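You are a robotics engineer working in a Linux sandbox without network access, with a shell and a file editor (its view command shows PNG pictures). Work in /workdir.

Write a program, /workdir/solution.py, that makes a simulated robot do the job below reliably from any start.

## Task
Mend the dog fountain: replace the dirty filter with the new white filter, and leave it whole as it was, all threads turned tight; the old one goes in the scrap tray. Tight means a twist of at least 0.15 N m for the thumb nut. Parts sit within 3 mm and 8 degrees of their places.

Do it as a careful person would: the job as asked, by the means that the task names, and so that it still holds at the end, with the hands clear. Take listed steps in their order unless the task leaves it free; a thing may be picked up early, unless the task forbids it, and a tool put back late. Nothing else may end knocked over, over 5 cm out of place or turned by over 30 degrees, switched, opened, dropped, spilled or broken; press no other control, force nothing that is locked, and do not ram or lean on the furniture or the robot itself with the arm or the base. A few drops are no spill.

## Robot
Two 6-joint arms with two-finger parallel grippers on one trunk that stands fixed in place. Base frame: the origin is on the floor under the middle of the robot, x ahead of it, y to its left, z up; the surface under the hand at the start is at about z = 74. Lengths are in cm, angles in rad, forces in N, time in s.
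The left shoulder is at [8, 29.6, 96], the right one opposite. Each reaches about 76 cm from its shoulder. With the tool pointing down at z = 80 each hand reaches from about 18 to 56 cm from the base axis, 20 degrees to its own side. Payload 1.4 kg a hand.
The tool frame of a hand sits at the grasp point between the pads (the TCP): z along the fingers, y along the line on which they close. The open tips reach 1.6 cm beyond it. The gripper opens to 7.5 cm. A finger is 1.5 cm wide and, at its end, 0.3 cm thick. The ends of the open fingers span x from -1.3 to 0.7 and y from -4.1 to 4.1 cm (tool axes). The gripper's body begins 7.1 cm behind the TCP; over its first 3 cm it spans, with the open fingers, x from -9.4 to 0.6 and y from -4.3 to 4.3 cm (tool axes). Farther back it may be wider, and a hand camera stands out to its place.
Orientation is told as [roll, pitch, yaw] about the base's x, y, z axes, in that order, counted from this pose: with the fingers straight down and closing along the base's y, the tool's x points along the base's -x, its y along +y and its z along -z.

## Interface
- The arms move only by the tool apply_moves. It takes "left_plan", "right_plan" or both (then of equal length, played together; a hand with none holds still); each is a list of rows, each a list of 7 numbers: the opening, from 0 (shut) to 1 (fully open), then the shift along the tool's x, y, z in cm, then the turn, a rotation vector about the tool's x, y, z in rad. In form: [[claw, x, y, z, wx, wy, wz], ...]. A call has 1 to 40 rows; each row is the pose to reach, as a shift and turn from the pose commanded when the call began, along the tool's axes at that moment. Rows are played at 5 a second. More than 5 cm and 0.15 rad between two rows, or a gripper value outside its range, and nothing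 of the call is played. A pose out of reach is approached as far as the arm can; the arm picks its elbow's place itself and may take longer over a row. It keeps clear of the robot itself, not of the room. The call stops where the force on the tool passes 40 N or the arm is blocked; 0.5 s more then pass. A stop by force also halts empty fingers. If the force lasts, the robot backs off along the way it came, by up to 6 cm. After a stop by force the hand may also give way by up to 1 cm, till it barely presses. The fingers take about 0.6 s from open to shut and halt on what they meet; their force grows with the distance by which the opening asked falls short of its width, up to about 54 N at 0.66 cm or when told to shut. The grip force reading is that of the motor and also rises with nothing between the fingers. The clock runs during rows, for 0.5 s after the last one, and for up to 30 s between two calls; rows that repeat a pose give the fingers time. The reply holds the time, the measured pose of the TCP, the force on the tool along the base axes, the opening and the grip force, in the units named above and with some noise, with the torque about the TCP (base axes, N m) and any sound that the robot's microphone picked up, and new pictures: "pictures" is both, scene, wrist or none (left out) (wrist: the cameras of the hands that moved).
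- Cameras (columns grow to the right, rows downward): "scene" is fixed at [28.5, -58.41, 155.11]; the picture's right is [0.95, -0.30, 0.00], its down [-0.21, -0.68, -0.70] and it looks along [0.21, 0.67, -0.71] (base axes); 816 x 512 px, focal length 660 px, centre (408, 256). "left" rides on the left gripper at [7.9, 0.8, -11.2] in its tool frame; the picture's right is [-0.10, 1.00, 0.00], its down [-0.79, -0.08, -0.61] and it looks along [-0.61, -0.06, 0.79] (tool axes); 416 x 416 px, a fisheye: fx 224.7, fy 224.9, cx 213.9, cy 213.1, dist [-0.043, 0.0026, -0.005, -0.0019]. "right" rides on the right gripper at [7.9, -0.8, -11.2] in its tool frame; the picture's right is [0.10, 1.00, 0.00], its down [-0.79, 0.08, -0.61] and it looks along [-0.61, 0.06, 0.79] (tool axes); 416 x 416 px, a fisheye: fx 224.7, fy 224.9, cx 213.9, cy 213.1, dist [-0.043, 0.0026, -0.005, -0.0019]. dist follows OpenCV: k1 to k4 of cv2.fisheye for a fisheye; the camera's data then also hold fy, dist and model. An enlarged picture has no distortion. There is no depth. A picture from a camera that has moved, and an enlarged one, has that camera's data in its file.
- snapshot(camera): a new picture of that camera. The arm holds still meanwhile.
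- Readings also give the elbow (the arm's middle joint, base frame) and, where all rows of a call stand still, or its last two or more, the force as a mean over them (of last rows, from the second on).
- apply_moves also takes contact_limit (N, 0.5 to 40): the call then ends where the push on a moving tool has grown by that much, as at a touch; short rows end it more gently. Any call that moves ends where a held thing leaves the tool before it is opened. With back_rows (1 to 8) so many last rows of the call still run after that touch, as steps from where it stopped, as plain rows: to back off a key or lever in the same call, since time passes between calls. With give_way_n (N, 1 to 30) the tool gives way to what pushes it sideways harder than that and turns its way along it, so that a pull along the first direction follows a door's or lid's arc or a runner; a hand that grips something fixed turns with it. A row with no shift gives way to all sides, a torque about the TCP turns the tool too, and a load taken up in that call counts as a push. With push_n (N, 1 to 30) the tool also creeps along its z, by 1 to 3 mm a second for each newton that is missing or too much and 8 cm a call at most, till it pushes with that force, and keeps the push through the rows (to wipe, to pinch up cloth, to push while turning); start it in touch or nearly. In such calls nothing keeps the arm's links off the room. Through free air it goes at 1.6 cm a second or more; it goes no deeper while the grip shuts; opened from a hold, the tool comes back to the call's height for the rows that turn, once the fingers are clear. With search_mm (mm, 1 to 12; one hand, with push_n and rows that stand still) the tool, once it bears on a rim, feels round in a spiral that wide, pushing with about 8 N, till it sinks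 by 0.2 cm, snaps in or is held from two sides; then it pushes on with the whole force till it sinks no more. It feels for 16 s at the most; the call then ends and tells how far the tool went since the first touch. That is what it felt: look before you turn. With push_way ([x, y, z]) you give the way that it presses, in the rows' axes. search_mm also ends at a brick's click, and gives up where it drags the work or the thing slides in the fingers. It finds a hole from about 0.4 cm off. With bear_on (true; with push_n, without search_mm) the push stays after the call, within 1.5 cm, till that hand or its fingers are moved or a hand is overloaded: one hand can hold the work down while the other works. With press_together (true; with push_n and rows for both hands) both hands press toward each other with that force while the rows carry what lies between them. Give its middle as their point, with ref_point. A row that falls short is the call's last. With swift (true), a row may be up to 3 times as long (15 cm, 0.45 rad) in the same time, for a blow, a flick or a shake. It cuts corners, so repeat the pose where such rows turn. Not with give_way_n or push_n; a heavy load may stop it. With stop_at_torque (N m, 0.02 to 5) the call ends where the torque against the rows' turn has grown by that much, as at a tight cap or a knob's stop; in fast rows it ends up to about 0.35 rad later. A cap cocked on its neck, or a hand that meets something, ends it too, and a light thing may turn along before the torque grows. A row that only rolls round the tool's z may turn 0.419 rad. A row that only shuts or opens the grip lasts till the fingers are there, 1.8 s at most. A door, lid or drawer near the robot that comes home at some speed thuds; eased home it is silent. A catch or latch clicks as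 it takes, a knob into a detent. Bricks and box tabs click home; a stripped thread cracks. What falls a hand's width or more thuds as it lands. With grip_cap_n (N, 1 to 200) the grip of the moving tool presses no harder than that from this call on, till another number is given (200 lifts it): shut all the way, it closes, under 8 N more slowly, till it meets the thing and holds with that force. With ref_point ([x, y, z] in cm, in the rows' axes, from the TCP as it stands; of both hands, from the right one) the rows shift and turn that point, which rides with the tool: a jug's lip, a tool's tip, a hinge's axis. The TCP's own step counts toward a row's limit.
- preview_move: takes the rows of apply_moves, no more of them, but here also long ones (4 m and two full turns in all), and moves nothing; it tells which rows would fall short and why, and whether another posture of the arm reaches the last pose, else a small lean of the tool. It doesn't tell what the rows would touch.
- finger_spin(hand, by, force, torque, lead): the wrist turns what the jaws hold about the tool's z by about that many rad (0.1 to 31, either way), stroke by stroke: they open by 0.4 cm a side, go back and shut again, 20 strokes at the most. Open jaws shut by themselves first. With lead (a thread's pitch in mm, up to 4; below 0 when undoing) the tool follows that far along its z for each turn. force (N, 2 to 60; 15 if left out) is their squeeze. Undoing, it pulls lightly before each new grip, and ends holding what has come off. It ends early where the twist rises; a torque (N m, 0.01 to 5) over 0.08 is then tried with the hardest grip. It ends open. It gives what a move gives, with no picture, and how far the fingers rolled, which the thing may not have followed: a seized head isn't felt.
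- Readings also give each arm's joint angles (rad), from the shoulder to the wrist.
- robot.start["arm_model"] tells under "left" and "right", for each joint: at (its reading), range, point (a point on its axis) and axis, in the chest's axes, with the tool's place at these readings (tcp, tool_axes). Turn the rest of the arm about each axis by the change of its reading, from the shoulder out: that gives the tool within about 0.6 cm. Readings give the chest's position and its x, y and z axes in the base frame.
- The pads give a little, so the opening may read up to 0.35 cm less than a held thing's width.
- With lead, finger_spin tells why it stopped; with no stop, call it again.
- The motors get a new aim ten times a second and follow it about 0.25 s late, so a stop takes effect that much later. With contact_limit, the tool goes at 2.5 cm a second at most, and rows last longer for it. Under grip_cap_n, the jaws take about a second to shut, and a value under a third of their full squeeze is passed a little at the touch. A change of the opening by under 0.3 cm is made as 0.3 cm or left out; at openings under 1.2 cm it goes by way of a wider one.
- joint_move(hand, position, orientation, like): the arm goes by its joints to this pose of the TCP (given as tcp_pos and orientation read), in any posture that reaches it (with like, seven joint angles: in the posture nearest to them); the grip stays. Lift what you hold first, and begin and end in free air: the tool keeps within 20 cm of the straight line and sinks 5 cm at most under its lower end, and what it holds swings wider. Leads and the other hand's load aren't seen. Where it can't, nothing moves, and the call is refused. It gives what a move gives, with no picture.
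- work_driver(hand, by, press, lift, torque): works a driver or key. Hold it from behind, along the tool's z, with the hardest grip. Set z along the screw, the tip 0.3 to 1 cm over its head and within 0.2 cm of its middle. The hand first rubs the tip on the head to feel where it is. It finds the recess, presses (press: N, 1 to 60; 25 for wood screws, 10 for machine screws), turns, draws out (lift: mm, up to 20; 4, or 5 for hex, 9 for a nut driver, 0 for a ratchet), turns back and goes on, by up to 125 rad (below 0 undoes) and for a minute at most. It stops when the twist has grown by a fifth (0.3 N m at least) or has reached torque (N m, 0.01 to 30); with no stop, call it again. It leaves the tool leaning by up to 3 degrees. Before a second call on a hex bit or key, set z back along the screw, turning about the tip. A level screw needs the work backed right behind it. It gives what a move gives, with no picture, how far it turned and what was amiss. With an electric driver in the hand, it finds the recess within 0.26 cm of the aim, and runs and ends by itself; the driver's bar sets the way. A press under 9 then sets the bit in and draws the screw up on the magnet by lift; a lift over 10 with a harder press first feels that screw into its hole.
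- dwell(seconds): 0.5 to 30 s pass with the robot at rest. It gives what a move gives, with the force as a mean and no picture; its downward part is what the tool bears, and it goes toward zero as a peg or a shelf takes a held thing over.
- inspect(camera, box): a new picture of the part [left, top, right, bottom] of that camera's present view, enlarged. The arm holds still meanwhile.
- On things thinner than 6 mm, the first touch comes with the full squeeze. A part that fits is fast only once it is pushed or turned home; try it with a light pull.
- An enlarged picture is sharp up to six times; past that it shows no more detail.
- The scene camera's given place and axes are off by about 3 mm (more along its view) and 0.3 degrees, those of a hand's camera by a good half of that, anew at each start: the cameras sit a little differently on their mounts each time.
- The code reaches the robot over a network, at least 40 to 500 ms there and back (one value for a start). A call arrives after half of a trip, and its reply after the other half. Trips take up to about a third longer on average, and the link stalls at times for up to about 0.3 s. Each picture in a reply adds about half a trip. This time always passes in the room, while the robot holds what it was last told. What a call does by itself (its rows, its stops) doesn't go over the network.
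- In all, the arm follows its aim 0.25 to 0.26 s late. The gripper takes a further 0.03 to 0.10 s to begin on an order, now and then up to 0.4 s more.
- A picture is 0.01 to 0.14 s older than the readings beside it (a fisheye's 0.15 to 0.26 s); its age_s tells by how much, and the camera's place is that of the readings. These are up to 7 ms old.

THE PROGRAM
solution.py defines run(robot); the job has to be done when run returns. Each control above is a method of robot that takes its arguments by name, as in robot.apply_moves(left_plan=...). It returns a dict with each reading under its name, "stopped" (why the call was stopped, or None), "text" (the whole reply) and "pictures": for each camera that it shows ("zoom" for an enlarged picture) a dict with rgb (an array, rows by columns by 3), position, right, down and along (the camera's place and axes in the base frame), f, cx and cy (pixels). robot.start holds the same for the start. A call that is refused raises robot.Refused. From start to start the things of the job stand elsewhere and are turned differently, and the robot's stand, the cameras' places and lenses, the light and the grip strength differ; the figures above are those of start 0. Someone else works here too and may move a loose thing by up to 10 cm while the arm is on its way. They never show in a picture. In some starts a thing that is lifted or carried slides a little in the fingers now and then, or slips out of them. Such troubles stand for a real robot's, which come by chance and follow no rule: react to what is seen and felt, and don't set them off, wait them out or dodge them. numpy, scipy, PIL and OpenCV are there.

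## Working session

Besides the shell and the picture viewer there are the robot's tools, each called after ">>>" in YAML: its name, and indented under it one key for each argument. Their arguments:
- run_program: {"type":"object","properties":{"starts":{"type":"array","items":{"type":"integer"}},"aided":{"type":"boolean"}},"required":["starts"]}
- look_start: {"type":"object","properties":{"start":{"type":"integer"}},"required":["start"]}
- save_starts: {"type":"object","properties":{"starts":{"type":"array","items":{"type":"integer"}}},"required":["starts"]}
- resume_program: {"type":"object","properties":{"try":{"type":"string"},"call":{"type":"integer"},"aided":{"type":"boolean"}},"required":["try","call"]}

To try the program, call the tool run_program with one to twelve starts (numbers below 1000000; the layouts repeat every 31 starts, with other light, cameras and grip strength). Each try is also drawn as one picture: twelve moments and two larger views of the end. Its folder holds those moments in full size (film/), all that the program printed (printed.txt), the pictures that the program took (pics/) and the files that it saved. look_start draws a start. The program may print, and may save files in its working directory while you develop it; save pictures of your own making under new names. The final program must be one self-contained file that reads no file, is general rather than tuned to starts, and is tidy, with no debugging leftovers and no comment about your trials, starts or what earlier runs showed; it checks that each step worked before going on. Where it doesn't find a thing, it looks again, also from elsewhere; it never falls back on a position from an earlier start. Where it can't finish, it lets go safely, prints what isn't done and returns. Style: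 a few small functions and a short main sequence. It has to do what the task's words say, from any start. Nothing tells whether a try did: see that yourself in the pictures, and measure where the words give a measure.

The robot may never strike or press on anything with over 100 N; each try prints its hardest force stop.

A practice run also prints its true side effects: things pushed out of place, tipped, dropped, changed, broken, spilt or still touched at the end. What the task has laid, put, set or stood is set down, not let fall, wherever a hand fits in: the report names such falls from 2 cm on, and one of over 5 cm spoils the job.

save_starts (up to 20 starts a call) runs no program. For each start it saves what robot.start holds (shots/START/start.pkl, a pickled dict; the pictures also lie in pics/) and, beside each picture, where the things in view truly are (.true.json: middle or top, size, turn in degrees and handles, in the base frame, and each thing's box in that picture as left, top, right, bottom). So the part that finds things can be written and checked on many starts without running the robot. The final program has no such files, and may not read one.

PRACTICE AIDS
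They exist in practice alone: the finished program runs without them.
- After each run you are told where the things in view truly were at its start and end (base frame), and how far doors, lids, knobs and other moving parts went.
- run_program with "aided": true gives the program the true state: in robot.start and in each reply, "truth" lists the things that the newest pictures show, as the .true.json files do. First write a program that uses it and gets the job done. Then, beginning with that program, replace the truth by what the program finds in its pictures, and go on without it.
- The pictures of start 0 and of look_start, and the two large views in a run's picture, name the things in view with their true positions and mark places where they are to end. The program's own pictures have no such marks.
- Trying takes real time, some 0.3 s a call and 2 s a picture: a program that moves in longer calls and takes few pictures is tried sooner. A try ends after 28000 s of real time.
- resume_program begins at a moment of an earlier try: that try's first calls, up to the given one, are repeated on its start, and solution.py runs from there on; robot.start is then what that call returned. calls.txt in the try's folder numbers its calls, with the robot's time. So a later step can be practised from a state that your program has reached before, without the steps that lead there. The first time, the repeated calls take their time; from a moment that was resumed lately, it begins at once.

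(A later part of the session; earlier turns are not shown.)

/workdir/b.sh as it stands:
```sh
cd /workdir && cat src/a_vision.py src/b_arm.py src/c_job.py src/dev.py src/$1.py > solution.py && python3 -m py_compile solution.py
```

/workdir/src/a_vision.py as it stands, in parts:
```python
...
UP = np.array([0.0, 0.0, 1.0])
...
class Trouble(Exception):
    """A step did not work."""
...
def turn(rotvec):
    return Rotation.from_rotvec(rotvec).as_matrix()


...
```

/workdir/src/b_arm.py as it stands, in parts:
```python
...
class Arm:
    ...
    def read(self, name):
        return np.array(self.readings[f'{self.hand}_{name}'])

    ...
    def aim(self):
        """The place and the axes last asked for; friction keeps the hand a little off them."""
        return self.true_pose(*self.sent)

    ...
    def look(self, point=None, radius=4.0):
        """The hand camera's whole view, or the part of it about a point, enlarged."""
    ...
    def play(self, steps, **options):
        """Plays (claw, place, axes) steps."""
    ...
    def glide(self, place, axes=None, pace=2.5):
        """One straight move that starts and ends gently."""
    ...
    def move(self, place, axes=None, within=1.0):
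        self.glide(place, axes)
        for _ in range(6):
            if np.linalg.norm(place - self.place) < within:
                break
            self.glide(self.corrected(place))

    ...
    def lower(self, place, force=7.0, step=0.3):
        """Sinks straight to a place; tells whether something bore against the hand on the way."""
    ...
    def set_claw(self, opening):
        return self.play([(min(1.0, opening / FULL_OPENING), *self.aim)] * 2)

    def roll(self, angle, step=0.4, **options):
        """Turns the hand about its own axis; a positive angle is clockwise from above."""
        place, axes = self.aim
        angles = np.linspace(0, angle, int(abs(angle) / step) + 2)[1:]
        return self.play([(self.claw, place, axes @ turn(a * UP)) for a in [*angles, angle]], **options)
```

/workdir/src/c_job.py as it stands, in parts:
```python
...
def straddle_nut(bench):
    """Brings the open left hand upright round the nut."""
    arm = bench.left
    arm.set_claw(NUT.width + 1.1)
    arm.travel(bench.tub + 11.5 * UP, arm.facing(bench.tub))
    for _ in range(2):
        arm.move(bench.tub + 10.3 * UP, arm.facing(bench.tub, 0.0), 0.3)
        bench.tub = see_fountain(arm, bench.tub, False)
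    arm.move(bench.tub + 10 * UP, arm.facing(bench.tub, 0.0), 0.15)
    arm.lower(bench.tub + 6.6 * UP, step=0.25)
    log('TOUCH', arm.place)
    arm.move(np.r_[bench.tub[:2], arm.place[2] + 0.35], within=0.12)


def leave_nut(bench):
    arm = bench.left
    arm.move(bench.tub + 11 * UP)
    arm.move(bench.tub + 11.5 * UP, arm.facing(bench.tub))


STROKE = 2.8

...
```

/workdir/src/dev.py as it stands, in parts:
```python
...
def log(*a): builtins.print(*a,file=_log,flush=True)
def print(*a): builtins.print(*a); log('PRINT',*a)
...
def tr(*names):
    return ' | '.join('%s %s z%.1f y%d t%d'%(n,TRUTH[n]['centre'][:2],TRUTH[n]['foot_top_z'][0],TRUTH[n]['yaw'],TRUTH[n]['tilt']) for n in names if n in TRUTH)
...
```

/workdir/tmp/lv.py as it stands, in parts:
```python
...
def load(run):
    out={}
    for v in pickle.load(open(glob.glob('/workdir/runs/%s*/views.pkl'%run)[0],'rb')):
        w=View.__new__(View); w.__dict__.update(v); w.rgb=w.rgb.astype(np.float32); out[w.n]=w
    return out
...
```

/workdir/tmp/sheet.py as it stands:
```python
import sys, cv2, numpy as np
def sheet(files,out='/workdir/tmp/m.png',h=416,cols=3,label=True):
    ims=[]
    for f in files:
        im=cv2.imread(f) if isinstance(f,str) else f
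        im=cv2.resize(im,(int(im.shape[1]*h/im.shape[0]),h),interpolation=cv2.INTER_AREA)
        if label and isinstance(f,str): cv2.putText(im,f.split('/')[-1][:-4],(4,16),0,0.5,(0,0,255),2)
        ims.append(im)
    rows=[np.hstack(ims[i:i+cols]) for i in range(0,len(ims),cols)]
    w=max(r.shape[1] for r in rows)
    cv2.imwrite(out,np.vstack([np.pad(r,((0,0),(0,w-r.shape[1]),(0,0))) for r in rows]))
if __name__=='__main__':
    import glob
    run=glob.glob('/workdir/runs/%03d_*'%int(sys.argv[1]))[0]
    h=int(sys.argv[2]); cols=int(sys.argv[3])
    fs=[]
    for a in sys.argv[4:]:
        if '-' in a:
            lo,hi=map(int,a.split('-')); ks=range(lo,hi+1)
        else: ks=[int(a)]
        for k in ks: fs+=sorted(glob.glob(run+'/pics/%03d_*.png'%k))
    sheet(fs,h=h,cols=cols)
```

```bash
cd /workdir; grep -n "unscrew" runs/018_start0/log.txt | head -3; sed -n '95,200p' runs/018_start0/log.txt | cut -c1-190
```

```text
74:  #94 t129 l unscrew_nut/straddle_nut/set_claw [59.38 42.14 91.68] [  0.4 -25.3  12.6] F [ 1.  -0.1  0.4] Tz -0.02 w 4.44  
75:  #95 t133 l unscrew_nut/straddle_nut/travel [49.15 19.77 91.06] [ -0.  -23.7 -13.7] F [ 0.7  0.4 -2.8] Tz -0.03 w 4.44  
77:  #97 t136 l unscrew_nut/straddle_nut/move [49.97 19.54 84.57] [ -0.   -1.3 -13.4] F [ 0.1 -0.4  0.8] Tz -0.03 w 4.44  
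  #119 t158 l unscrew_nut/straddle_nut/lower [49.43 19.62 81.55] [ -0.2   0.2 -13.6] F [-6.2  1.1 10. ] Tz -0.04 w 4.44  
TOUCH [49.43 19.62 81.55]
  #120 t159 l unscrew_nut/straddle_nut/move [49.4  19.61 81.77] [ -0.2   0.1 -13.6] F [ 9.8 -2.5  2. ] Tz -0.04 w 4.44  
  #121 t160 l unscrew_nut/straddle_nut/move [49.52 19.63 81.84] [ -0.2  -0.  -13.5] F [-2.8  1.4 -2.4] Tz -0.03 w 4.44  
  #122 t161 l go/unscrew_nut/roll [49.3  19.92 81.85] [ -0.4   0.4 -92.3] F [ 7.7 -1.7 -0.4] Tz 0.03 w 4.44  
  #123 t162 l go/unscrew_nut/set_claw [49.16 19.87 81.86] [ -0.9   0.4 -93.1] F [-6.3  3.2  0.8] Tz 0.08 w 3.3  
  #124 t165 l go/unscrew_nut/roll [49.52 19.79 81.84] [-0.2 -0.2 65.1] F [ 5.5 -0.2  0.5] Tz -0.07 w 3.19  
  #125 t166 l go/unscrew_nut/set_claw [49.5  19.74 81.79] [-0.  -0.2 66.3] F [ 5.6  0.  -0.6] Tz -0.04 w 4.39  
  #126 t168 l go/unscrew_nut/roll [49.36 19.9  81.78] [ -0.6   0.7 -92.7] F [ 5.5 -2.7 -1.4] Tz 0.04 w 4.39  
tub [49.3, 19.5] z74.0 y-43 t0 | nut [49.3, 19.5] z80.6 y-19 t0 | old [49.3, 19.4] z77.6 y-49 t0
  #129 t171 l go/unscrew_nut/set_claw [49.31 19.86 81.81] [ -0.7   0.4 -93.1] F [ 5.6 -2.  -0.1] Tz 0.07 w 3.31  
  #130 t173 l go/unscrew_nut/roll [49.98 19.81 81.73] [-0.6 -0.6 65.2] F [ 1.8  0.6 -1. ] Tz -0.07 w 3.19  
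  #131 t174 l go/unscrew_nut/set_claw [49.6  19.84 81.63] [ 0.1 -0.4 66.3] F [ 7.9 -0.6 -1.3] Tz -0.05 w 4.39  
  #132 t176 l go/unscrew_nut/roll [49.48 19.9  81.74] [ -0.    0.7 -92.3] F [ 1.4 -0.6 -2.5] Tz 0.03 w 4.39  
tub [49.8, 19.6] z74.0 y-3 t0 | nut [49.8, 19.6] z80.6 y68 t0 | old [49.9, 19.5] z77.6 y-27 t0
  #135 t179 l go/unscrew_nut/set_claw [49.63 19.66 81.71] [  0.1   0.1 -93.3] F [ 3.3  0.7 -0.3] Tz 0.06 w 3.23  
  #136 t181 l go/unscrew_nut/roll [49.84 19.93 81.76] [-0.4 -0.7 65.4] F [ 2.6 -0.2  0.2] Tz -0.06 w 3.19  
  #137 t182 l go/unscrew_nut/set_claw [49.58 19.87 81.72] [ 0.1 -0.4 66.4] F [ 6.8 -0.5 -1.6] Tz -0.03 w 4.39  
  #138 t184 l go/unscrew_nut/roll [49.33 19.95 81.84] [ -0.4   0.7 -92.4] F [ 5.4 -3.  -1.6] Tz 0.07 w 4.39  
tub [49.6, 19.6] z74.0 y26 t0 | nut [49.6, 19.6] z80.7 y158 t0 | old [49.7, 19.6] z77.6 y2 t0
  #141 t187 l go/unscrew_nut/set_claw [49.54 19.78 81.79] [ -0.1   0.2 -93.3] F [2.7 0.  0.4] Tz 0.04 w 3.23  
  #142 t189 l go/unscrew_nut/roll [49.89 19.86 81.8 ] [-0.7 -0.7 65.1] F [ 6.1 -0.4  0.3] Tz -0.07 w 3.19  
  #143 t190 l go/unscrew_nut/set_claw [49.55 19.87 81.71] [ 0.1 -0.4 66.7] F [-0.9 -0.4 -2. ] Tz -0.04 w 4.39  
  #144 t192 l go/unscrew_nut/roll [49.37 19.99 81.82] [ -0.2   0.6 -92.1] F [ 6.5 -0.7 -0.2] Tz 0.03 w 4.39  
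tub [49.7, 19.7] z74.0 y38 t0 | nut [49.7, 19.7] z80.7 y-111 t0 | old [49.8, 19.6] z77.6 y14 t0
  #147 t195 l go/unscrew_nut/set_claw [49.6  19.77 81.81] [  0.2   0.2 -93.2] F [ 3.3 -0.9 -0.2] Tz 0.01 w 3.24  
  #148 t197 l go/unscrew_nut/roll [50.   20.05 81.78] [-0.7 -1.3 65.3] F [-4.8  0.5 -1.8] Tz -0.06 w 3.19  
  #149 t198 l go/unscrew_nut/set_claw [49.68 19.84 81.75] [-0.1 -0.6 66.6] F [ 6.6 -1.1 -1.6] Tz 0.02 w 4.39  
  #150 t200 l go/unscrew_nut/roll [49.35 19.96 81.71] [ -0.3   0.7 -92.3] F [ 4.  -0.5 -1.7] Tz 0.01 w 4.39  
tub [49.8, 19.6] z74.0 y53 t0 | nut [49.8, 19.6] z80.8 y-22 t0 | old [49.9, 19.5] z77.6 y27 t0
  #153 t203 l go/unscrew_nut/set_claw [49.59 19.7  81.74] [ -0.    0.  -93.3] F [-5.1  2.4 -0.4] Tz 0.0 w 3.23  
  #154 t205 l go/unscrew_nut/roll [49.74 19.88 81.76] [-0.4 -0.6 65.1] F [ 5.  -0.7  0.2] Tz -0.03 w 3.19  
  #155 t207 l go/unscrew_nut/set_claw [49.64 19.89 81.83] [ 0.1 -0.3 66.3] F [-2.5  0.5 -1.6] Tz -0.04 w 4.39  
  #156 t209 l go/unscrew_nut/roll [49.39 20.02 81.82] [ -0.1   0.9 -92.3] F [-1.2 -0.1 -0.5] Tz 0.03 w 4.39  
tub [49.5, 19.7] z74.0 y77 t0 | nut [49.5, 19.7] z80.8 y68 t0 | old [49.5, 19.6] z77.6 y19 t0
  #159 t211 l go/unscrew_nut/set_claw [49.51 19.68 81.84] [ -0.2  -0.2 -93.3] F [-8.   3.5  0.2] Tz 0.06 w 3.23  
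  #160 t214 l go/unscrew_nut/roll [49.96 19.97 81.79] [-0.8 -1.1 65.5] F [ 2.4 -0.3 -1.6] Tz -0.04 w 3.19  
  #161 t214 l go/unscrew_nut/<genexpr> [49.98 19.97 81.83] [-0.7 -1.  66.5] F [-1.   0.4 -4.3] Tz -0.03 w 3.19  
  #162 t216 l go/unscrew_nut/<genexpr> [49.89 19.96 81.92] [-0.5 -0.9 66.6] F [-2.6  0.7 -6.1] Tz -0.03 w 3.19  
tub [49.6, 19.7] z74.0 y89 t1 | nut [49.6, 19.7] z80.9 y-135 t1 | old [49.7, 19.6] z77.6 y31 t1
  #165 t218 l go/unscrew_nut [49.83 19.96 81.86] [-0.3 -0.9 66.6] F [ 0.7  0.5 -3. ] Tz -0.02 w 3.19  
  #166 t219 l go/unscrew_nut/set_claw [49.7  19.81 81.97] [-0.1 -0.3 66.7] F [-3.3  0.5 -0.2] Tz -0.03 w 4.39  
  #167 t221 l go/unscrew_nut/roll [49.32 19.98 81.77] [ -0.4   1.  -92.5] F [ 3.7 -1.5 -1.8] Tz -0.01 w 4.39  
tub [49.6, 19.7] z74.0 y89 t0 | nut [49.6, 19.7] z80.8 y161 t0 | old [49.6, 19.6] z77.6 y-11 t0
  #170 t224 l go/unscrew_nut/set_claw [49.51 19.82 81.78] [ -0.1   0.2 -93.2] F [ 6.1 -2.6  0.1] Tz 0.0 w 3.27  
  #171 t226 l go/unscrew_nut/roll [49.85 19.91 81.73] [-0.2 -1.  65.3] F [ 4.3  0.3 -0.9] Tz -0.07 w 3.19  
  #172 t227 l go/unscrew_nut/<genexpr> [49.88 19.85 81.82] [-0.1 -0.9 66.4] F [-2.5  0.7 -6.4] Tz -0.05 w 3.19  
tub [49.6, 19.5] z73.9 y128 t1 | nut [49.6, 19.5] z81.0 y-45 t1 | old [49.6, 19.4] z77.7 y28 t1
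  #175 t229 l go/unscrew_nut [49.86 19.84 81.78] [ 0.  -0.9 66.6] F [ 2.8  0.5 -3.4] Tz -0.03 w 3.19  
  #176 t231 l go/unscrew_nut/set_claw [49.52 19.84 81.69] [ 0.2 -0.2 66.7] F [ 8.3 -1.  -1.5] Tz -0.01 w 4.39  
  #177 t233 l go/unscrew_nut/roll [49.39 19.91 81.73] [ -0.3   0.7 -92.3] F [ 4.2 -1.  -1.2] Tz 0.0 w 4.39  
tub [49.5, 19.4] z74.0 y128 t0 | nut [49.5, 19.4] z80.9 y-85 t0 | old [49.6, 19.3] z77.6 y13 t0
  #180 t235 l go/unscrew_nut/set_claw [49.48 19.89 81.77] [ -0.3   0.4 -93. ] F [ 4.  -1.   0.1] Tz 0.04 w 3.38  
  #181 t238 l go/unscrew_nut/roll [49.86 19.82 81.74] [-0.5 -0.6 65.5] F [-6.5  0.  -4.7] Tz -0.09 w 3.34  
  #182 t238 l go/unscrew_nut/<genexpr> [49.66 19.86 81.88] [ 0.2 -0.5 66.4] F [-6.6  0.9 -5.5] Tz -0.09 w 3.34  
tub [49.5, 19.7] z73.9 y146 t1 | nut [49.5, 19.7] z81.1 y76 t1 | old [49.6, 19.7] z77.7 y32 t1
  #185 t241 l go/unscrew_nut [49.68 19.85 81.83] [ 0.2 -0.5 66.4] F [-4.   0.8 -4.4] Tz -0.04 w 3.34  
  #186 t242 l go/unscrew_nut/set_claw [49.68 19.82 81.83] [ 0.1 -0.5 66.4] F [ 0.4  0.6 -0.6] Tz -0.06 w 4.46  
  #187 t244 l go/unscrew_nut/roll [49.25 20.   81.75] [ -0.4   0.7 -92.1] F [ 1.8  0.  -2.6] Tz 0.04 w 4.46  
tub [49.4, 19.8] z74.0 y146 t0 | nut [49.4, 19.8] z80.9 y-14 t0 | old [49.5, 19.7] z77.6 y4 t0
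  #190 t247 l go/unscrew_nut/set_claw [49.39 19.85 81.81] [ -0.4   0.3 -93.1] F [ 2.5 -0.7 -0.6] Tz 0.0 w 3.38  
  #191 t249 l go/unscrew_nut/roll [49.85 20.1  81.71] [-0.2 -1.3 65.8] F [6.7 0.6 0.6] Tz -0.06 w 3.29  
  #192 t250 l go/unscrew_nut/<genexpr> [49.85 20.09 81.76] [-0.2 -1.2 66.7] F [ 1.9  0.5 -5.4] Tz -0.03 w 3.29  
  #193 t251 l go/unscrew_nut/<genexpr> [49.84 20.06 81.83] [-0.2 -1.2 66.9] F [ 0.2  0.7 -6.3] Tz -0.03 w 3.27  
tub [49.6, 19.7] z74.0 y160 t0 | nut [49.6, 19.7] z81.0 y141 t0 | old [49.6, 19.7] z77.6 y19 t0
  #196 t254 l go/unscrew_nut [49.81 20.03 81.78] [-0.1 -1.2 67. ] F [ 1.8  0.8 -1.4] Tz -0.04 w 3.27  
  #197 t255 l go/unscrew_nut/set_claw [49.57 19.8  81.71] [ 0.1 -0.5 66.8] F [-0.8  0.5 -2. ] Tz 0.01 w 4.37  
  #198 t257 l go/unscrew_nut/roll [49.24 19.98 81.75] [ -0.5   0.8 -92.2] F [ 1.4 -0.2 -2.2] Tz 0.03 w 4.37  
tub [49.5, 19.7] z74.0 y160 t0 | nut [49.5, 19.7] z80.9 y69 t0 | old [49.6, 19.6] z77.6 y-3 t0
  #201 t260 l go/unscrew_nut/set_claw [49.47 19.76 81.76] [ -0.3   0.2 -93. ] F [ 1.8 -0.7 -0.3] Tz 0.08 w 3.24  
  #202 t262 l go/unscrew_nut/roll [49.34 19.74 81.87] [ 0.4  0.3 64.8] F [2.8 0.5 0. ] Tz -0.03 w 3.19  
  #203 t263 l go/unscrew_nut/<genexpr> [49.33 19.65 81.92] [ 0.5  0.2 65.9] F [ 4.2 -1.2 -3.2] Tz -0.07 w 3.19  
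  #204 t264 l go/unscrew_nut/<genexpr> [49.34 19.75 81.96] [ 0.5  0.1 66.1] F [-1.3  0.3 -6.8] Tz -0.05 w 3.19  
tub [49.1, 19.6] z73.9 y-154 t1 | nut [49.1, 19.6] z81.1 y-136 t1 | old [49.2, 19.5] z77.7 y43 t1
  #207 t266 l go/unscrew_nut [49.38 19.76 81.89] [ 0.5 -0.1 66.2] F [ 3.5  0.2 -1.2] Tz 0.01 w 3.19  
  #208 t267 l go/unscrew_nut/set_claw [49.38 19.71 81.87] [ 0.5 -0.1 66.3] F [ 5.6 -1.3 -0.7] Tz -0.03 w 4.39  
  #209 t270 l go/unscrew_nut/roll [49.3  19.96 81.82] [ -0.7   0.6 -92.2] F [ 0.5  0.7 -2. ] Tz 0.05 w 4.39  
tub [49.0, 19.6] z74.0 y-155 t0 | nut [49.0, 19.6] z81.0 y163 t0 | old [49.0, 19.5] z77.6 y34 t0
  #212 t272 l go/unscrew_nut/set_claw [49.2  19.87 81.85] [ -0.8   0.4 -93. ] F [-7.4  2.4  0.4] Tz 0.04 w 3.34  
  #213 t274 l go/unscrew_nut/roll [50.01 20.11 81.75] [-0.6 -1.2 65.5] F [6.7 1.6 0.7] Tz -0.07 w 3.29  
  #214 t275 l go/unscrew_nut/<genexpr> [50.02 20.05 81.83] [-0.4 -1.1 66.7] F [-4.2  1.  -4.9] Tz -0.03 w 3.27  
  #215 t276 l go/unscrew_nut/<genexpr> [49.91 20.   81.93] [-0.2 -1.  66.7] F [ 0.7  0.5 -5.3] Tz -0.01 w 3.27  
  #216 t277 l go/unscrew_nut/<genexpr> [49.89 19.99 82.  ] [-0.1 -1.  66.8] F [-0.2  1.  -8.1] Tz -0.03 w 3.27  
tub [49.7, 19.9] z73.9 y-145 t1 | nut [49.7, 19.9] z81.2 y-42 t1 | old [49.6, 19.8] z77.7 y44 t1
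  #219 t280 l go/unscrew_nut [49.74 19.96 81.89] [ 0.1 -0.8 66.7] F [3.  1.1 0.1] Tz 0.04 w 3.25  
  #220 t281 l go/unscrew_nut/set_claw [49.61 19.83 81.84] [ 0.2 -0.3 66.7] F [ 3.7 -0.6 -1. ] Tz 0.0 w 4.35  
  #221 t283 l go/unscrew_nut/roll [49.51 19.9  81.76] [ -0.    0.9 -92.3] F [ 0.9 -0.7 -2.7] Tz 0.04 w 4.35  
tub [49.6, 19.7] z74.0 y-146 t0 | nut [49.6, 19.7] z81.0 y-135 t0 | old [49.6, 19.6] z77.6 y38 t0
  #224 t286 l go/unscrew_nut/set_claw [49.52 19.82 81.74] [ -0.    0.5 -93.4] F [ 8.  -3.5 -0.3] Tz 0.06 w 3.42  
  #225 t288 l go/unscrew_nut/roll [49.89 19.94 81.77] [-0.7 -0.9 65.4] F [-5.4  1.6 -2.8] Tz -0.04 w 3.4  
  #226 t289 l go/unscrew_nut/<genexpr> [49.92 19.88 81.82] [-0.6 -0.9 66.6] F [-5.6  2.  -5.4] Tz -0.04 w 3.4  
  #227 t290 l go/unscrew_nut/<genexpr> [49.68 19.96 82.07] [ 0.1 -0.7 66.5] F [-6.4  0.8 -6.9] Tz -0.02 w 3.4  
tub [49.4, 19.7] z73.9 y-130 t1 | nut [49.4, 19.7] z81.3 y25 t1 | old [49.4, 19.6] z77.8 y54 t1
  #230 t293 l go/unscrew_nut [49.65 19.91 81.92] [ 0.1 -0.7 66.5] F [-0.2  0.8 -1.9] Tz -0.02 w 3.4  
  #231 t294 l go/unscrew_nut/set_claw [49.58 19.82 81.95] [ 0.2 -0.5 66.6] F [ 3.6  1.  -0.8] Tz -0.07 w 4.41  
  #232 t296 l go/unscrew_nut/roll [49.3  19.98 81.79] [ -0.6   0.7 -92.3] F [ 0.4 -0.9 -1.9] Tz 0.03 w 4.41  
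tub [49.3, 19.7] z74.0 y-130 t0 | nut [49.3, 19.7] z81.0 y-54 t0 | old [49.3, 19.6] z77.6 y29 t0
  #235 t298 l go/unscrew_nut/set_claw [49.28 19.96 81.77] [ -0.5   0.4 -93.2] F [ 7.8 -3.1 -0.1] Tz 0.05 w 3.44  
  #236 t301 l go/unscrew_nut/roll [48.96 19.61 81.95] [ 0.8  1.2 64.8] F [ 2.4 -0.3  0.1] Tz -0.09 w 3.4  
  #237 t302 l go/unscrew_nut/<genexpr> [48.97 19.56 82.  ] [ 0.9  1.2 65.8] F [ 5.2 -0.6 -1.7] Tz -0.03 w 3.4  
  #238 t303 l go/unscrew_nut/<genexpr> [49.33 19.75 82.1 ] [ 0.7  0.1 66.4] F [-0.1 -0.5 -5.5] Tz -0.06 w 3.4  
tub [49.1, 19.6] z73.8 y-106 t2 | nut [49.1, 19.6] z81.3 y105 t2 | old [49.1, 19.6] z77.8 y53 t2
  #241 t305 l go/unscrew_nut [49.33 19.73 81.99] [ 0.7  0.2 66.4] F [4.1 0.6 0.5] Tz -0.04 w 3.4  
  #242 t306 l go/unscrew_nut/set_claw [49.37 19.73 81.99] [ 0.6  0.2 66.4] F [-4.   1.3 -1. ] Tz -0.1 w 4.39  
  #243 t308 l go/unscrew_nut/roll [49.29 19.99 81.77] [ -0.7   1.  -92.4] F [ 0.7 -0.3 -1.8] Tz 0.04 w 4.39  
tub [49.2, 19.8] z74.0 y-107 t0 | nut [49.2, 19.8] z81.1 y26 t0 | old [49.2, 19.7] z77.6 y25 t0
```

```bash
cd /workdir; cat runs/018_start0/printed.txt | cut -c1-400 | tail -20; sed -n '200,294p' runs/018_start0/log.txt | grep -v "set_claw" | cut -c1-170 | tail -60
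```

```text
Traceback (most recent call last):
  File "solution.py", line 715, in run
    try: go(robot)
         ~~^^^^^^^
  File "solution.py", line 728, in go
    unscrew_nut(b); take_off(b,NUT); see_held(L,NUT); put(L,NUT,park[NUT.name])
    ~~~~~~~~~~~^^^
  File "solution.py", line 645, in unscrew_nut
    raise Trouble('the thumb nut does not come off')
<run_path>.Trouble: the thumb nut does not come off
tub [49.7, 19.6] z74.0 y-74 t0 | nut [49.7, 19.6] z81.1 y-156 t0 | old [49.7, 19.5] z77.6 y5 t0
  #268 t337 l go/unscrew_nut/roll [49.99 19.92 81.68] [-0.7 -1.  65.3] F [ 5.9 -0.4  0.2] Tz -0.08 w 3.19  
  #269 t338 l go/unscrew_nut/<genexpr> [49.98 19.84 81.72] [-0.5 -0.9 66.5] F [-1.9  0.5 -6.3] Tz -0.04 w 3.19  
tub [49.6, 19.6] z73.9 y-25 t1 | nut [49.7, 19.6] z81.3 y-1 t1 | old [49.7, 19.5] z77.7 y53 t1
  #272 t340 l go/unscrew_nut [49.82 19.89 81.72] [-0.1 -0.7 66.5] F [ 2.  -0.1 -4.8] Tz -0.07 w 3.19  
  #274 t344 l go/unscrew_nut/roll [49.34 19.91 81.71] [ -0.6   0.9 -92.2] F [ 2.  -0.7 -2.2] Tz 0.0 w 4.39  
tub [49.5, 19.6] z74.0 y-25 t0 | nut [49.5, 19.6] z81.2 y-64 t0 | old [49.5, 19.5] z77.6 y26 t0
  #278 t349 l go/unscrew_nut/roll [49.82 20.01 81.69] [-0.5 -0.9 65.4] F [ 0.9  0.1 -1. ] Tz -0.08 w 3.19  
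  #279 t350 l go/unscrew_nut/<genexpr> [49.83 19.94 81.74] [-0.3 -0.8 66.3] F [-1.9  0.5 -5.9] Tz -0.09 w 3.19  
tub [49.7, 19.8] z74.0 y-8 t0 | nut [49.7, 19.8] z81.3 y88 t0 | old [49.7, 19.7] z77.6 y43 t0
  #282 t352 l go/unscrew_nut [49.83 19.99 81.71] [-0.3 -0.8 66.6] F [ 2.9 -0.5 -2.6] Tz -0.02 w 3.19  
  #284 t356 l go/unscrew_nut/roll [49.63 19.8  81.86] [ -0.    0.4 -93. ] F [ 5.9 -1.6 -1.1] Tz 0.02 w 4.39  
tub [49.7, 19.7] z74.0 y-9 t0 | nut [49.7, 19.7] z81.2 y22 t0 | old [49.7, 19.6] z77.6 y43 t0
  #288 t360 l go/unscrew_nut/roll [49.76 19.95 81.78] [-0.4 -1.1 65.4] F [ 5.1 -0.2 -1.1] Tz -0.08 w 3.19  
  #289 t361 l go/unscrew_nut/<genexpr> [49.77 19.93 81.82] [-0.2 -1.  66.6] F [-5.1  0.8 -6.6] Tz -0.03 w 3.19  
tub [49.5, 19.5] z74.0 y20 t0 | nut [49.5, 19.5] z81.3 y179 t0 | old [49.5, 19.4] z77.6 y72 t0
  #292 t364 l go/unscrew_nut [49.71 19.88 81.77] [-0.1 -1.  66.5] F [ 4.3  0.  -1.7] Tz 0.0 w 3.19  
  #294 t367 l go/unscrew_nut/roll [49.48 19.98 81.82] [ -0.4   0.7 -92.1] F [ 2.8 -0.4 -1.7] Tz 0.03 w 4.39  
tub [49.4, 19.5] z74.0 y20 t0 | nut [49.4, 19.5] z81.3 y126 t0 | old [49.5, 19.4] z77.6 y34 t0
  #298 t372 l go/unscrew_nut/roll [49.89 19.9  81.74] [-0.6 -0.7 65.4] F [6.4 0.7 0.5] Tz -0.07 w 3.4  
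  #299 t373 l go/unscrew_nut/<genexpr> [49.91 19.86 81.8 ] [-0.5 -0.6 66.3] F [ 4.7  0.7 -4.1] Tz -0.08 w 3.4  
  #300 t374 l go/unscrew_nut/<genexpr> [49.88 19.84 81.85] [-0.4 -0.6 66.6] F [ 3.1  0.3 -7.2] Tz -0.07 w 3.4  
tub [49.7, 19.8] z74.0 y37 t0 | nut [49.7, 19.8] z81.4 y-75 t0 | old [49.8, 19.8] z77.6 y51 t0
  #303 t376 l go/unscrew_nut [49.79 19.89 81.79] [-0.2 -0.5 66.6] F [ 3.1  0.2 -3.1] Tz -0.01 w 3.4  
  #305 t380 l go/unscrew_nut/roll [49.33 19.93 81.76] [ -0.5   0.7 -92.4] F [ 2.3 -1.2 -1. ] Tz 0.03 w 4.41  
tub [49.6, 19.7] z74.0 y36 t0 | nut [49.6, 19.7] z81.3 y-156 t0 | old [49.7, 19.6] z77.6 y37 t0
  #309 t384 l go/unscrew_nut/roll [49.91 20.04 81.68] [-0.6 -1.4 65.4] F [-0.4 -0.7 -3.1] Tz -0.06 w 3.19  
  #310 t385 l go/unscrew_nut/<genexpr> [49.9  20.01 81.73] [-0.5 -1.3 66.4] F [ 0.  -0.1 -5. ] Tz 0.0 w 3.19  
  #311 t386 l go/unscrew_nut/<genexpr> [49.72 20.02 81.96] [ 0.1 -1.3 66.4] F [-5.2  1.1 -6.9] Tz -0.04 w 3.19  
tub [49.4, 19.7] z74.1 y68 t1 | nut [49.4, 19.7] z81.6 y-1 t1 | old [49.4, 19.6] z77.8 y69 t1
  #314 t389 l go/unscrew_nut [49.52 20.03 81.79] [ 0.3 -1.2 66.4] F [-1.7  0.6 -3.3] Tz -0.03 w 3.19  
  #316 t392 l go/unscrew_nut/roll [49.27 20.04 81.76] [ -0.8   1.1 -92.2] F [ 3.6 -1.6 -2.2] Tz 0.06 w 4.39  
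tub [49.1, 19.7] z74.0 y68 t0 | nut [49.1, 19.7] z81.3 y-75 t0 | old [49.2, 19.6] z77.6 y51 t0
  #320 t397 l go/unscrew_nut/roll [49.79 19.83 81.77] [-0.4 -0.8 65.4] F [ 6.4 -0.6  0.6] Tz -0.05 w 3.19  
  #321 t398 l go/unscrew_nut/<genexpr> [49.84 19.8  81.85] [-0.3 -0.6 66.3] F [ 3.2 -0.7 -1.5] Tz -0.06 w 3.19  
  #322 t399 l go/unscrew_nut/<genexpr> [49.86 19.8  81.9 ] [-0.3 -0.6 66.6] F [-2.2 -0.3 -7.1] Tz -0.07 w 3.19  
tub [49.6, 19.6] z74.0 y92 t1 | nut [49.7, 19.6] z81.5 y86 t1 | old [49.7, 19.5] z77.7 y74 t1
  #325 t401 l go/unscrew_nut [49.84 19.81 81.83] [-0.4 -0.7 66.6] F [ 5.5 -0.6  0.7] Tz -0.01 w 3.19  
  #327 t405 l go/unscrew_nut/roll [49.52 19.9  81.86] [ -0.1   0.7 -92.4] F [-0.6  0.  -1.2] Tz 0.0 w 4.39  
tub [49.5, 19.6] z74.0 y92 t0 | nut [49.5, 19.6] z81.4 y26 t0 | old [49.5, 19.5] z77.6 y36 t0
  #331 t409 l go/unscrew_nut/roll [49.79 19.78 81.82] [-0.6 -0.6 65.4] F [ 0.8  0.2 -0.9] Tz -0.04 w 3.21  
  #332 t410 l go/unscrew_nut/<genexpr> [49.77 19.76 81.89] [-0.4 -0.4 66.4] F [-0.5  0.2 -5.1] Tz -0.09 w 3.19  
  #333 t412 l go/unscrew_nut/<genexpr> [49.63 19.9  82.  ] [ 0.1 -0.5 66.6] F [-4.1  0.1 -7. ] Tz -0.06 w 3.19  
tub [49.5, 19.8] z74.0 y101 t0 | nut [49.5, 19.7] z81.5 y178 t0 | old [49.5, 19.7] z77.7 y45 t0
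  #336 t414 l go/unscrew_nut [49.59 19.9  81.85] [ 0.2 -0.5 66.6] F [ 2.1  0.7 -0.5] Tz 0.05 w 3.19  
  #338 t417 l go/unscrew_nut/roll [49.34 19.99 81.78] [ -0.5   0.7 -92.4] F [ 0.4 -0.6 -1.7] Tz 0.03 w 4.39  
tub [49.4, 19.8] z74.0 y101 t0 | nut [49.4, 19.8] z81.4 y115 t0 | old [49.4, 19.6] z77.6 y21 t0
  #342 t422 l go/unscrew_nut/roll [49.79 19.87 81.72] [-0.6 -0.9 65.1] F [-0.8  0.8 -4. ] Tz -0.04 w 3.19  
  #343 t423 l go/unscrew_nut/<genexpr> [49.72 19.84 81.79] [-0.2 -0.8 66.7] F [-4.5  0.6 -6.2] Tz -0.03 w 3.19  
tub [49.4, 19.5] z73.9 y117 t1 | nut [49.4, 19.5] z81.5 y-90 t1 | old [49.4, 19.4] z77.7 y37 t1
  #346 t425 l go/unscrew_nut [49.67 19.89 81.76] [-0.  -0.8 66.6] F [-9.2  1.1 -4.9] Tz -0.03 w 3.19  
  #348 t429 l go/unscrew_nut/roll [49.3  19.97 81.79] [ -0.5   0.8 -92.2] F [ 1.7 -0.4 -2. ] Tz 0.01 w 4.39  
tub [49.3, 19.5] z74.0 y117 t0 | nut [49.3, 19.5] z81.4 y-145 t0 | old [49.4, 19.4] z77.6 y0 t0
  #352 t434 l go/unscrew_nut/roll [49.79 19.86 81.74] [-0.5 -0.7 65.1] F [-0.2  0.3 -0.3] Tz -0.1 w 3.4  
  #353 t435 l go/unscrew_nut/<genexpr> [49.76 19.77 81.83] [-0.3 -0.6 66.2] F [ 3.3  0.4 -5. ] Tz -0.02 w 3.4  
  #354 t436 l go/unscrew_nut/<genexpr> [49.73 19.8  81.87] [-0.2 -0.6 66.4] F [-1.5  1.  -7.1] Tz -0.05 w 3.4  
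tub [49.5, 19.8] z73.9 y134 t1 | nut [49.5, 19.8] z81.7 y13 t1 | old [49.5, 19.7] z77.7 y18 t1
  #357 t438 l go/unscrew_nut [49.59 19.83 81.82] [ 0.1 -0.6 66.3] F [ 6.8  0.4 -0.5] Tz -0.01 w 3.4  
  #359 t442 l go/unscrew_nut/roll [49.23 20.01 81.74] [ -0.5   1.1 -92.3] F [ 1.7  0.  -2. ] Tz 0.04 w 4.39  
tub [49.4, 19.8] z74.0 y134 t0 | nut [49.4, 19.8] z81.5 y-66 t0 | old [49.4, 19.7] z77.6 y-22 t0
```

```bash
cd /workdir; python3 -c "
import pickle
s=pickle.load(open('shots/0/start.pkl','rb'))
print(s['arm_model']['left'])
print(s['text'][:1500])
"; grep -rh "no room" runs/*/log.txt runs/*/printed.txt | cut -c1-400 | head -3; cat tmp/lv.py tmp/vs.py
```

```text
{'at': [0.1789, 0.09599, 0.0, 1.62769, 1.41162, 1.57481, 0.17087], 'range': [[-2.58309, 3.01942], [-1.53589, 2.05949], [0.0, 0.0], [0.03491, 3.05433], [-1.53589, 1.53589], [0.03491, 3.10669], [-2.05949, 2.05949]], 'point': [[6.0, 30.0, -4.09], [7.97, 29.64, 0.0], [7.97, 29.64, 0.0], [10.46, 29.19, 26.28], [35.19, 24.72, 28.48], [39.12, 24.01, 21.1], [35.26, 24.72, 17.55]], 'axis': [[0.0, 0.0, -1.0], [0.1779, 0.984, 0.0], [0.0, 0.0, 0.0], [0.1779, 0.984, 0.0], [0.1779, 0.984, 0.0], [0.984, -0.1779, 0.0063], [-0.0069, -0.0028, 1.0]], 'slides': [False, False, False, False, False, False, False], 'tcp': [30.95, 24.8, 4.42], 'tool_axes': [[-0.9999, 0.008, -0.0069], [0.0079, 1.0, 0.0029], [0.0069, 0.0028, -1.0]]}
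time: 0.0
left_tcp_pos: [30.94, 24.78, 100.41]
left_orientation: [0.003, -0.007, -0.009]
left_ft_force: [-0.4, 0.6, -0.1]
left_torque: [0.01, 0.0, 0.01]
left_grip_width: 7.5
left_gripper_force: 0.0
left_joint angles: [0.18, 0.096, 0.0, 1.628, 1.412, 1.574, 0.171]
left_elbow: [10.51, 29.2, 122.3]
right_tcp_pos: [26.24, -7.49, 100.45]
right_orientation: [0.01, 0.0, 0.007]
right_ft_force: [-0.1, 0.1, 0.1]
right_torque: [0.05, -0.01, 0.03]
right_grip_width: 7.5
right_gripper_force: 0.1
right_joint angles: [0.737, 0.236, 0.0, 1.463, 1.436, 1.562, 0.73]
right_elbow: [11.98, -24.52, 121.69]
chest position: [0.02, 0.01, 96.03]
chest axes: [[1.0, -0.0002, 0.0], [0.0002, 1.0, 0.0], [0.0, 0.0, 1.0]]
  #132 t198 l go/spin [49.32 19.22 81.88] [ -1.1   1.9 109.3] F [ 5.5 -2.   2.3] Tz -0.01 w 3.23 the arm has no room for the strokes ['fingers rolled: -2.077', 'strokes: 5', 'stopped: the arm has no room for the strokes']
import sys,pickle,glob,numpy as np,cv2
sys.path.insert(0,'/workdir/tmp'); sys.path.insert(0,'/workdir/src')
from sheet import sheet
from a_vision import *
np.set_printoptions(precision=2,suppress=True,linewidth=200)
def load(run):
    out={}
    for v in pickle.load(open(glob.glob('/workdir/runs/%s*/views.pkl'%run)[0],'rb')):
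        w=View.__new__(View); w.__dict__.update(v); w.rgb=w.rgb.astype(np.float32); out[w.n]=w
    return out
def draw(view,items,k=1):
    im=cv2.resize(view.rgb.astype(np.uint8)[:,:,::-1],None,fx=k,fy=k,interpolation=cv2.INTER_CUBIC).copy()
    for part,pose in items:
        for ring in part.rings:
            o=view.ring_points(ring,pose,60 if ring.radius>0.5 else 8)
            for u in view.project(pose.foot+ring.height*pose.axis+ring.radius*o): cv2.circle(im,(int((k*u[0]+(k-1)/2)*16),int((k*u[1]+(k-1)/2)*16)),16,(0,0,255),-1,cv2.LINE_AA,4)
    cv2.putText(im,str(getattr(view,'n','')),(4,16),0,0.5,(0,0,255),2)
    return im
def tz(v,n): t=v.truth[n]; return np.array([*t['centre'][:2],t['foot_top_z'][0]])
import sys,pickle,glob,cv2,numpy as np
sys.path.insert(0,'/workdir/tmp')
from sheet import sheet
def views(run): return pickle.load(open(glob.glob('/workdir/runs/%s*/views.pkl'%run)[0],'rb'))
if __name__=='__main__':
    V={v['n']:v for v in views(sys.argv[1])}; ims=[]
    for a in sys.argv[4:]:
        if a.isdigit():
            im=V[int(a)]['rgb'][:,:,::-1].copy(); cv2.putText(im,a,(4,16),0,0.5,(0,0,255),2); ims.append(im)
        else: ims+=sorted(glob.glob('/workdir/runs/%s*/%s'%(sys.argv[1],a)))
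    sheet(ims,h=int(sys.argv[2]),cols=int(sys.argv[3]))
```

View /workdir/runs/018_start0/film.png

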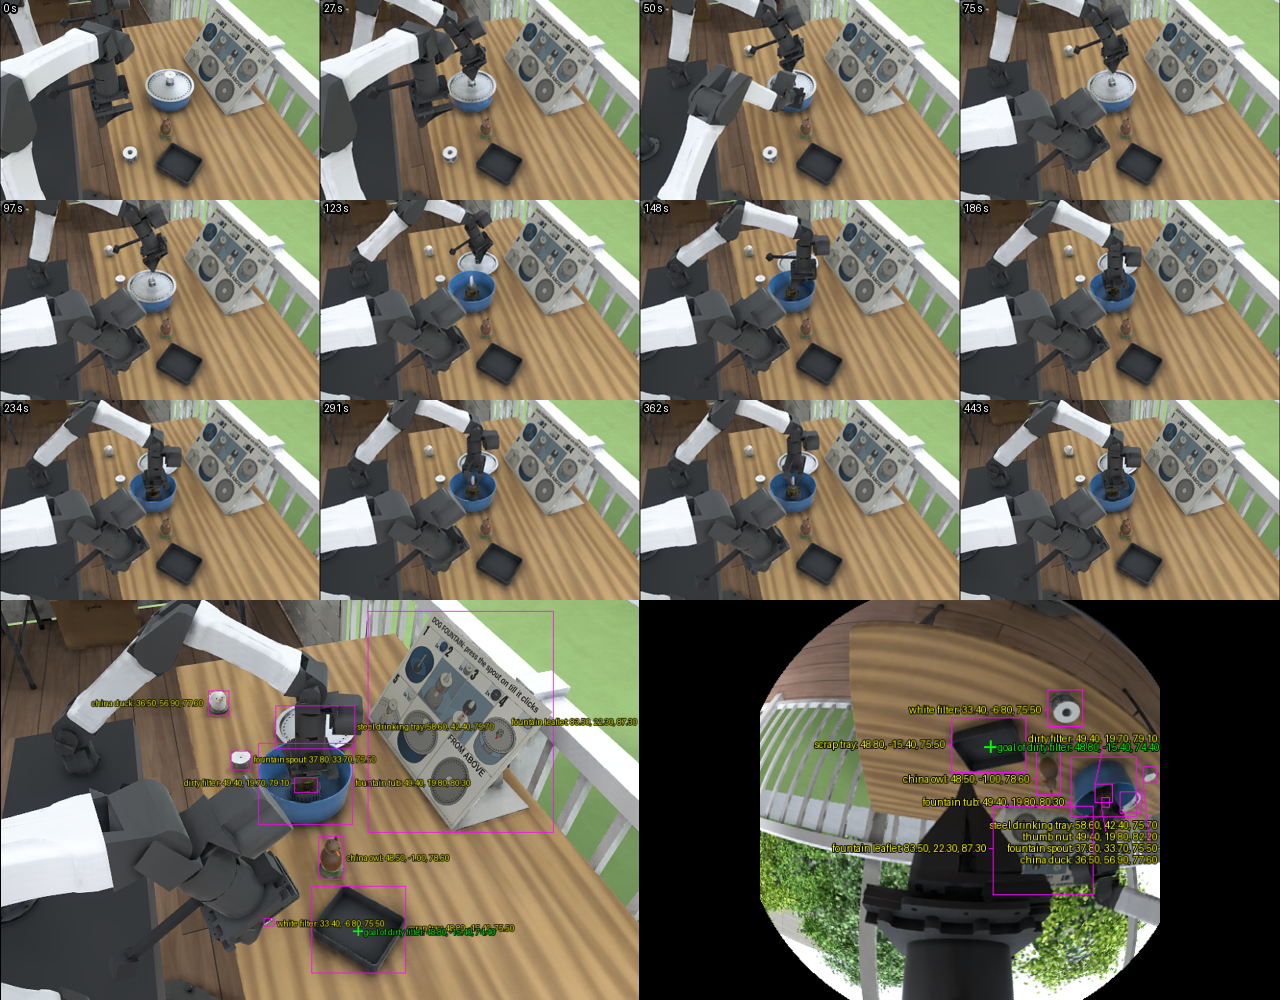

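```bash
cd /workdir; python3 - <<'E'
s=open('src/c_job.py').read()
i=s.index('STROKE = 2.8')
s=s[:i]+'''STROKE, PITCH = 3.5, 0.2


def swing(arm, middle, angle, sink=0.0, step=0.4, **options):
    """Rolls the hand to an angle from its middle pose; a positive angle is clockwise from above."""
    place, axes = middle
    start = Rotation.from_matrix(axes.T @ arm.aim[1]).as_rotvec()[2]
    angles = np.linspace(start, angle, int(abs(angle - start) / step) + 2)
    return arm.play([(arm.claw, place - sink * UP, axes @ turn(a * UP)) for a in [*angles, angle]], **options)


def unscrew_nut(bench):
    arm = bench.left
    straddle_nut(bench)
    place, axes = arm.aim
    for stroke in range(18):
        middle = place + min(stroke * STROKE / (2 * np.pi) * PITCH, 1.0) * UP, axes
        arm.set_claw(6.5)
        swing(arm, middle, STROKE / 2)
        arm.set_claw(0)
        swing(arm, middle, -STROKE / 2, 0.5)
        arm.look(arm.place); log(tr('tub', 'nut', 'old'))
        arm.glide(middle[0])
        if stroke >= 8:
            start = arm.aim[0]
            free = all(arm.glide(start + k * 0.25 * UP) and arm.push > -5.5 for k in range(1, 7))
            arm.look(arm.place); log(tr('tub', 'nut', 'old'))
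            arm.glide(start)
            if free:
                arm.set_claw(6.5)
                swing(arm, middle, 0.0)
                arm.look(arm.place); log(tr('tub', 'nut', 'old'))
                return leave_nut(bench)
    raise Trouble('the thumb nut does not come off')


def tighten_nut(bench):
    arm = bench.left
    straddle_nut(bench)
    place, axes = arm.aim
    for stroke in range(22):
        middle = place + max(1.0 - stroke * STROKE / (2 * np.pi) * PITCH, 0.0) * UP, axes
        arm.set_claw(6.5)
        swing(arm, middle, -STROKE / 2)
        arm.set_claw(0)
        arm.glide(middle[0] - 0.5 * UP)
        reply = swing(arm, middle, STROKE / 2, 0.5, 0.2, stop_at_torque=0.12)
        arm.look(arm.place); log(tr('tub', 'nut', 'old', 'new'))
        if reply['stopped']:
            break
        arm.glide(middle[0])
    arm.lower(arm.place - UP, 15)
    for k in range(8):
        arm.roll(0.04)
        arm.look(arm.place); log(tr('tub', 'nut', 'old', 'new'))
        if arm.read('torque')[2] > 0.5:
            break
    arm.glide(np.r_[arm.aim[0][:2], middle[0][2]])
    arm.set_claw(6.5)
    swing(arm, middle, 0.0)
    leave_nut(bench)
'''
s=s.replace("arm.move(np.r_[bench.tub[:2], arm.place[2] + 0.35], within=0.12)","arm.move(np.r_[bench.tub[:2], arm.place[2] + 0.5], within=0.12)")
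open('src/c_job.py','w').write(s)
E
sh b.sh t5
```

```text
(no output)
```

>>> run_program:
  starts: [0]
  aided: true

```text
start 0: the program crashed; ended at 536 s after 386 calls; force stops 0; side effects: pf filter is still touched; picture: runs/019_start0/film.png
truly, at the start (base frame, cm): fountain tub middle [56.4, 17.9, 80.3], turned -123.0 degrees; white filter middle [33.4, -6.8, 75.5], turned 62.0 degrees; steel drinking tray middle [56.4, 17.9, 82.7], turned -123.0 degrees; fountain spout middle [56.4, 17.9, 86.1], turned -123.0 degrees; scrap top [48.8, -15.4, 74.4], turned -51.0 degrees; china owl middle [48.5, -1.0, 78.6], turned -79.0 degrees; scrap tray middle [48.8, -15.4, 75.5], turned -51.0 degrees; china duck middle [36.5, 56.9, 77.6], turned -86.0 degrees
truly, at the end (base frame, cm): fountain tub middle [49.5, 19.6, 80.3], turned -117.0 degrees; white filter middle [34.6, 21.9, 76.8], turned 99.0 degrees; steel drinking tray middle [58.3, 42.2, 75.7], turned -100.0 degrees; thumb nut middle [34.8, 21.9, 74.7], turned -3.0 degrees; fountain spout middle [37.9, 33.7, 75.5], turned -104.0 degrees; dirty filter middle [49.1, -15.2, 75.9], turned 180.0 degrees; scrap top [48.8, -15.4, 74.4], turned -51.0 degrees; china owl middle [48.5, -1.0, 78.6], turned -79.0 degrees; scrap tray middle [48.8, -15.4, 75.5], turned -51.0 degrees; china duck middle [36.5, 56.9, 77.6], turned -86.0 degrees
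Traceback (most recent call last):
  File "solution.py", line 728, in run
    try: go(robot)
         ~~^^^^^^^
  File "solution.py", line 745, in go
    pick(L,NUT,park[NUT.name]); put_on(b,NUT); release(L,NUT); tighten_nut(b)
    ~~~~^^^^^^^^^^^^^^^^^^^^^^
  File "solution.py", line 494, in pick
    raise Trouble(f'the {part.name} is not to be seen')
<run_path>.Trouble: the thumb nut is not to be seen

During handling of the above exception, another exception occurred:

Traceback (most recent call last):
  File "solution.py", line 729, in run
    finally: dump()
             ~~~~^^
  File "solution.py", line 718, in dump
    pickle.dump([dict(v.__dict__,rgb=v.rgb.astype(np.uint8)) for v in VIEWS],open('views.pkl','wb'))
    ~~~~~~~~~~~^^^^^^^^^^^^^^^^^^^^^^^^^^^^^^^^^^^^^^^^^^^^^^^^^^^^^^^^^^^^^^^^^^^^^^^^^^^^^^^^^^^^^
_pickle.PicklingError: Can't pickle <class '<run_path>.Pose'>: import of module '<run_path>' failed
```

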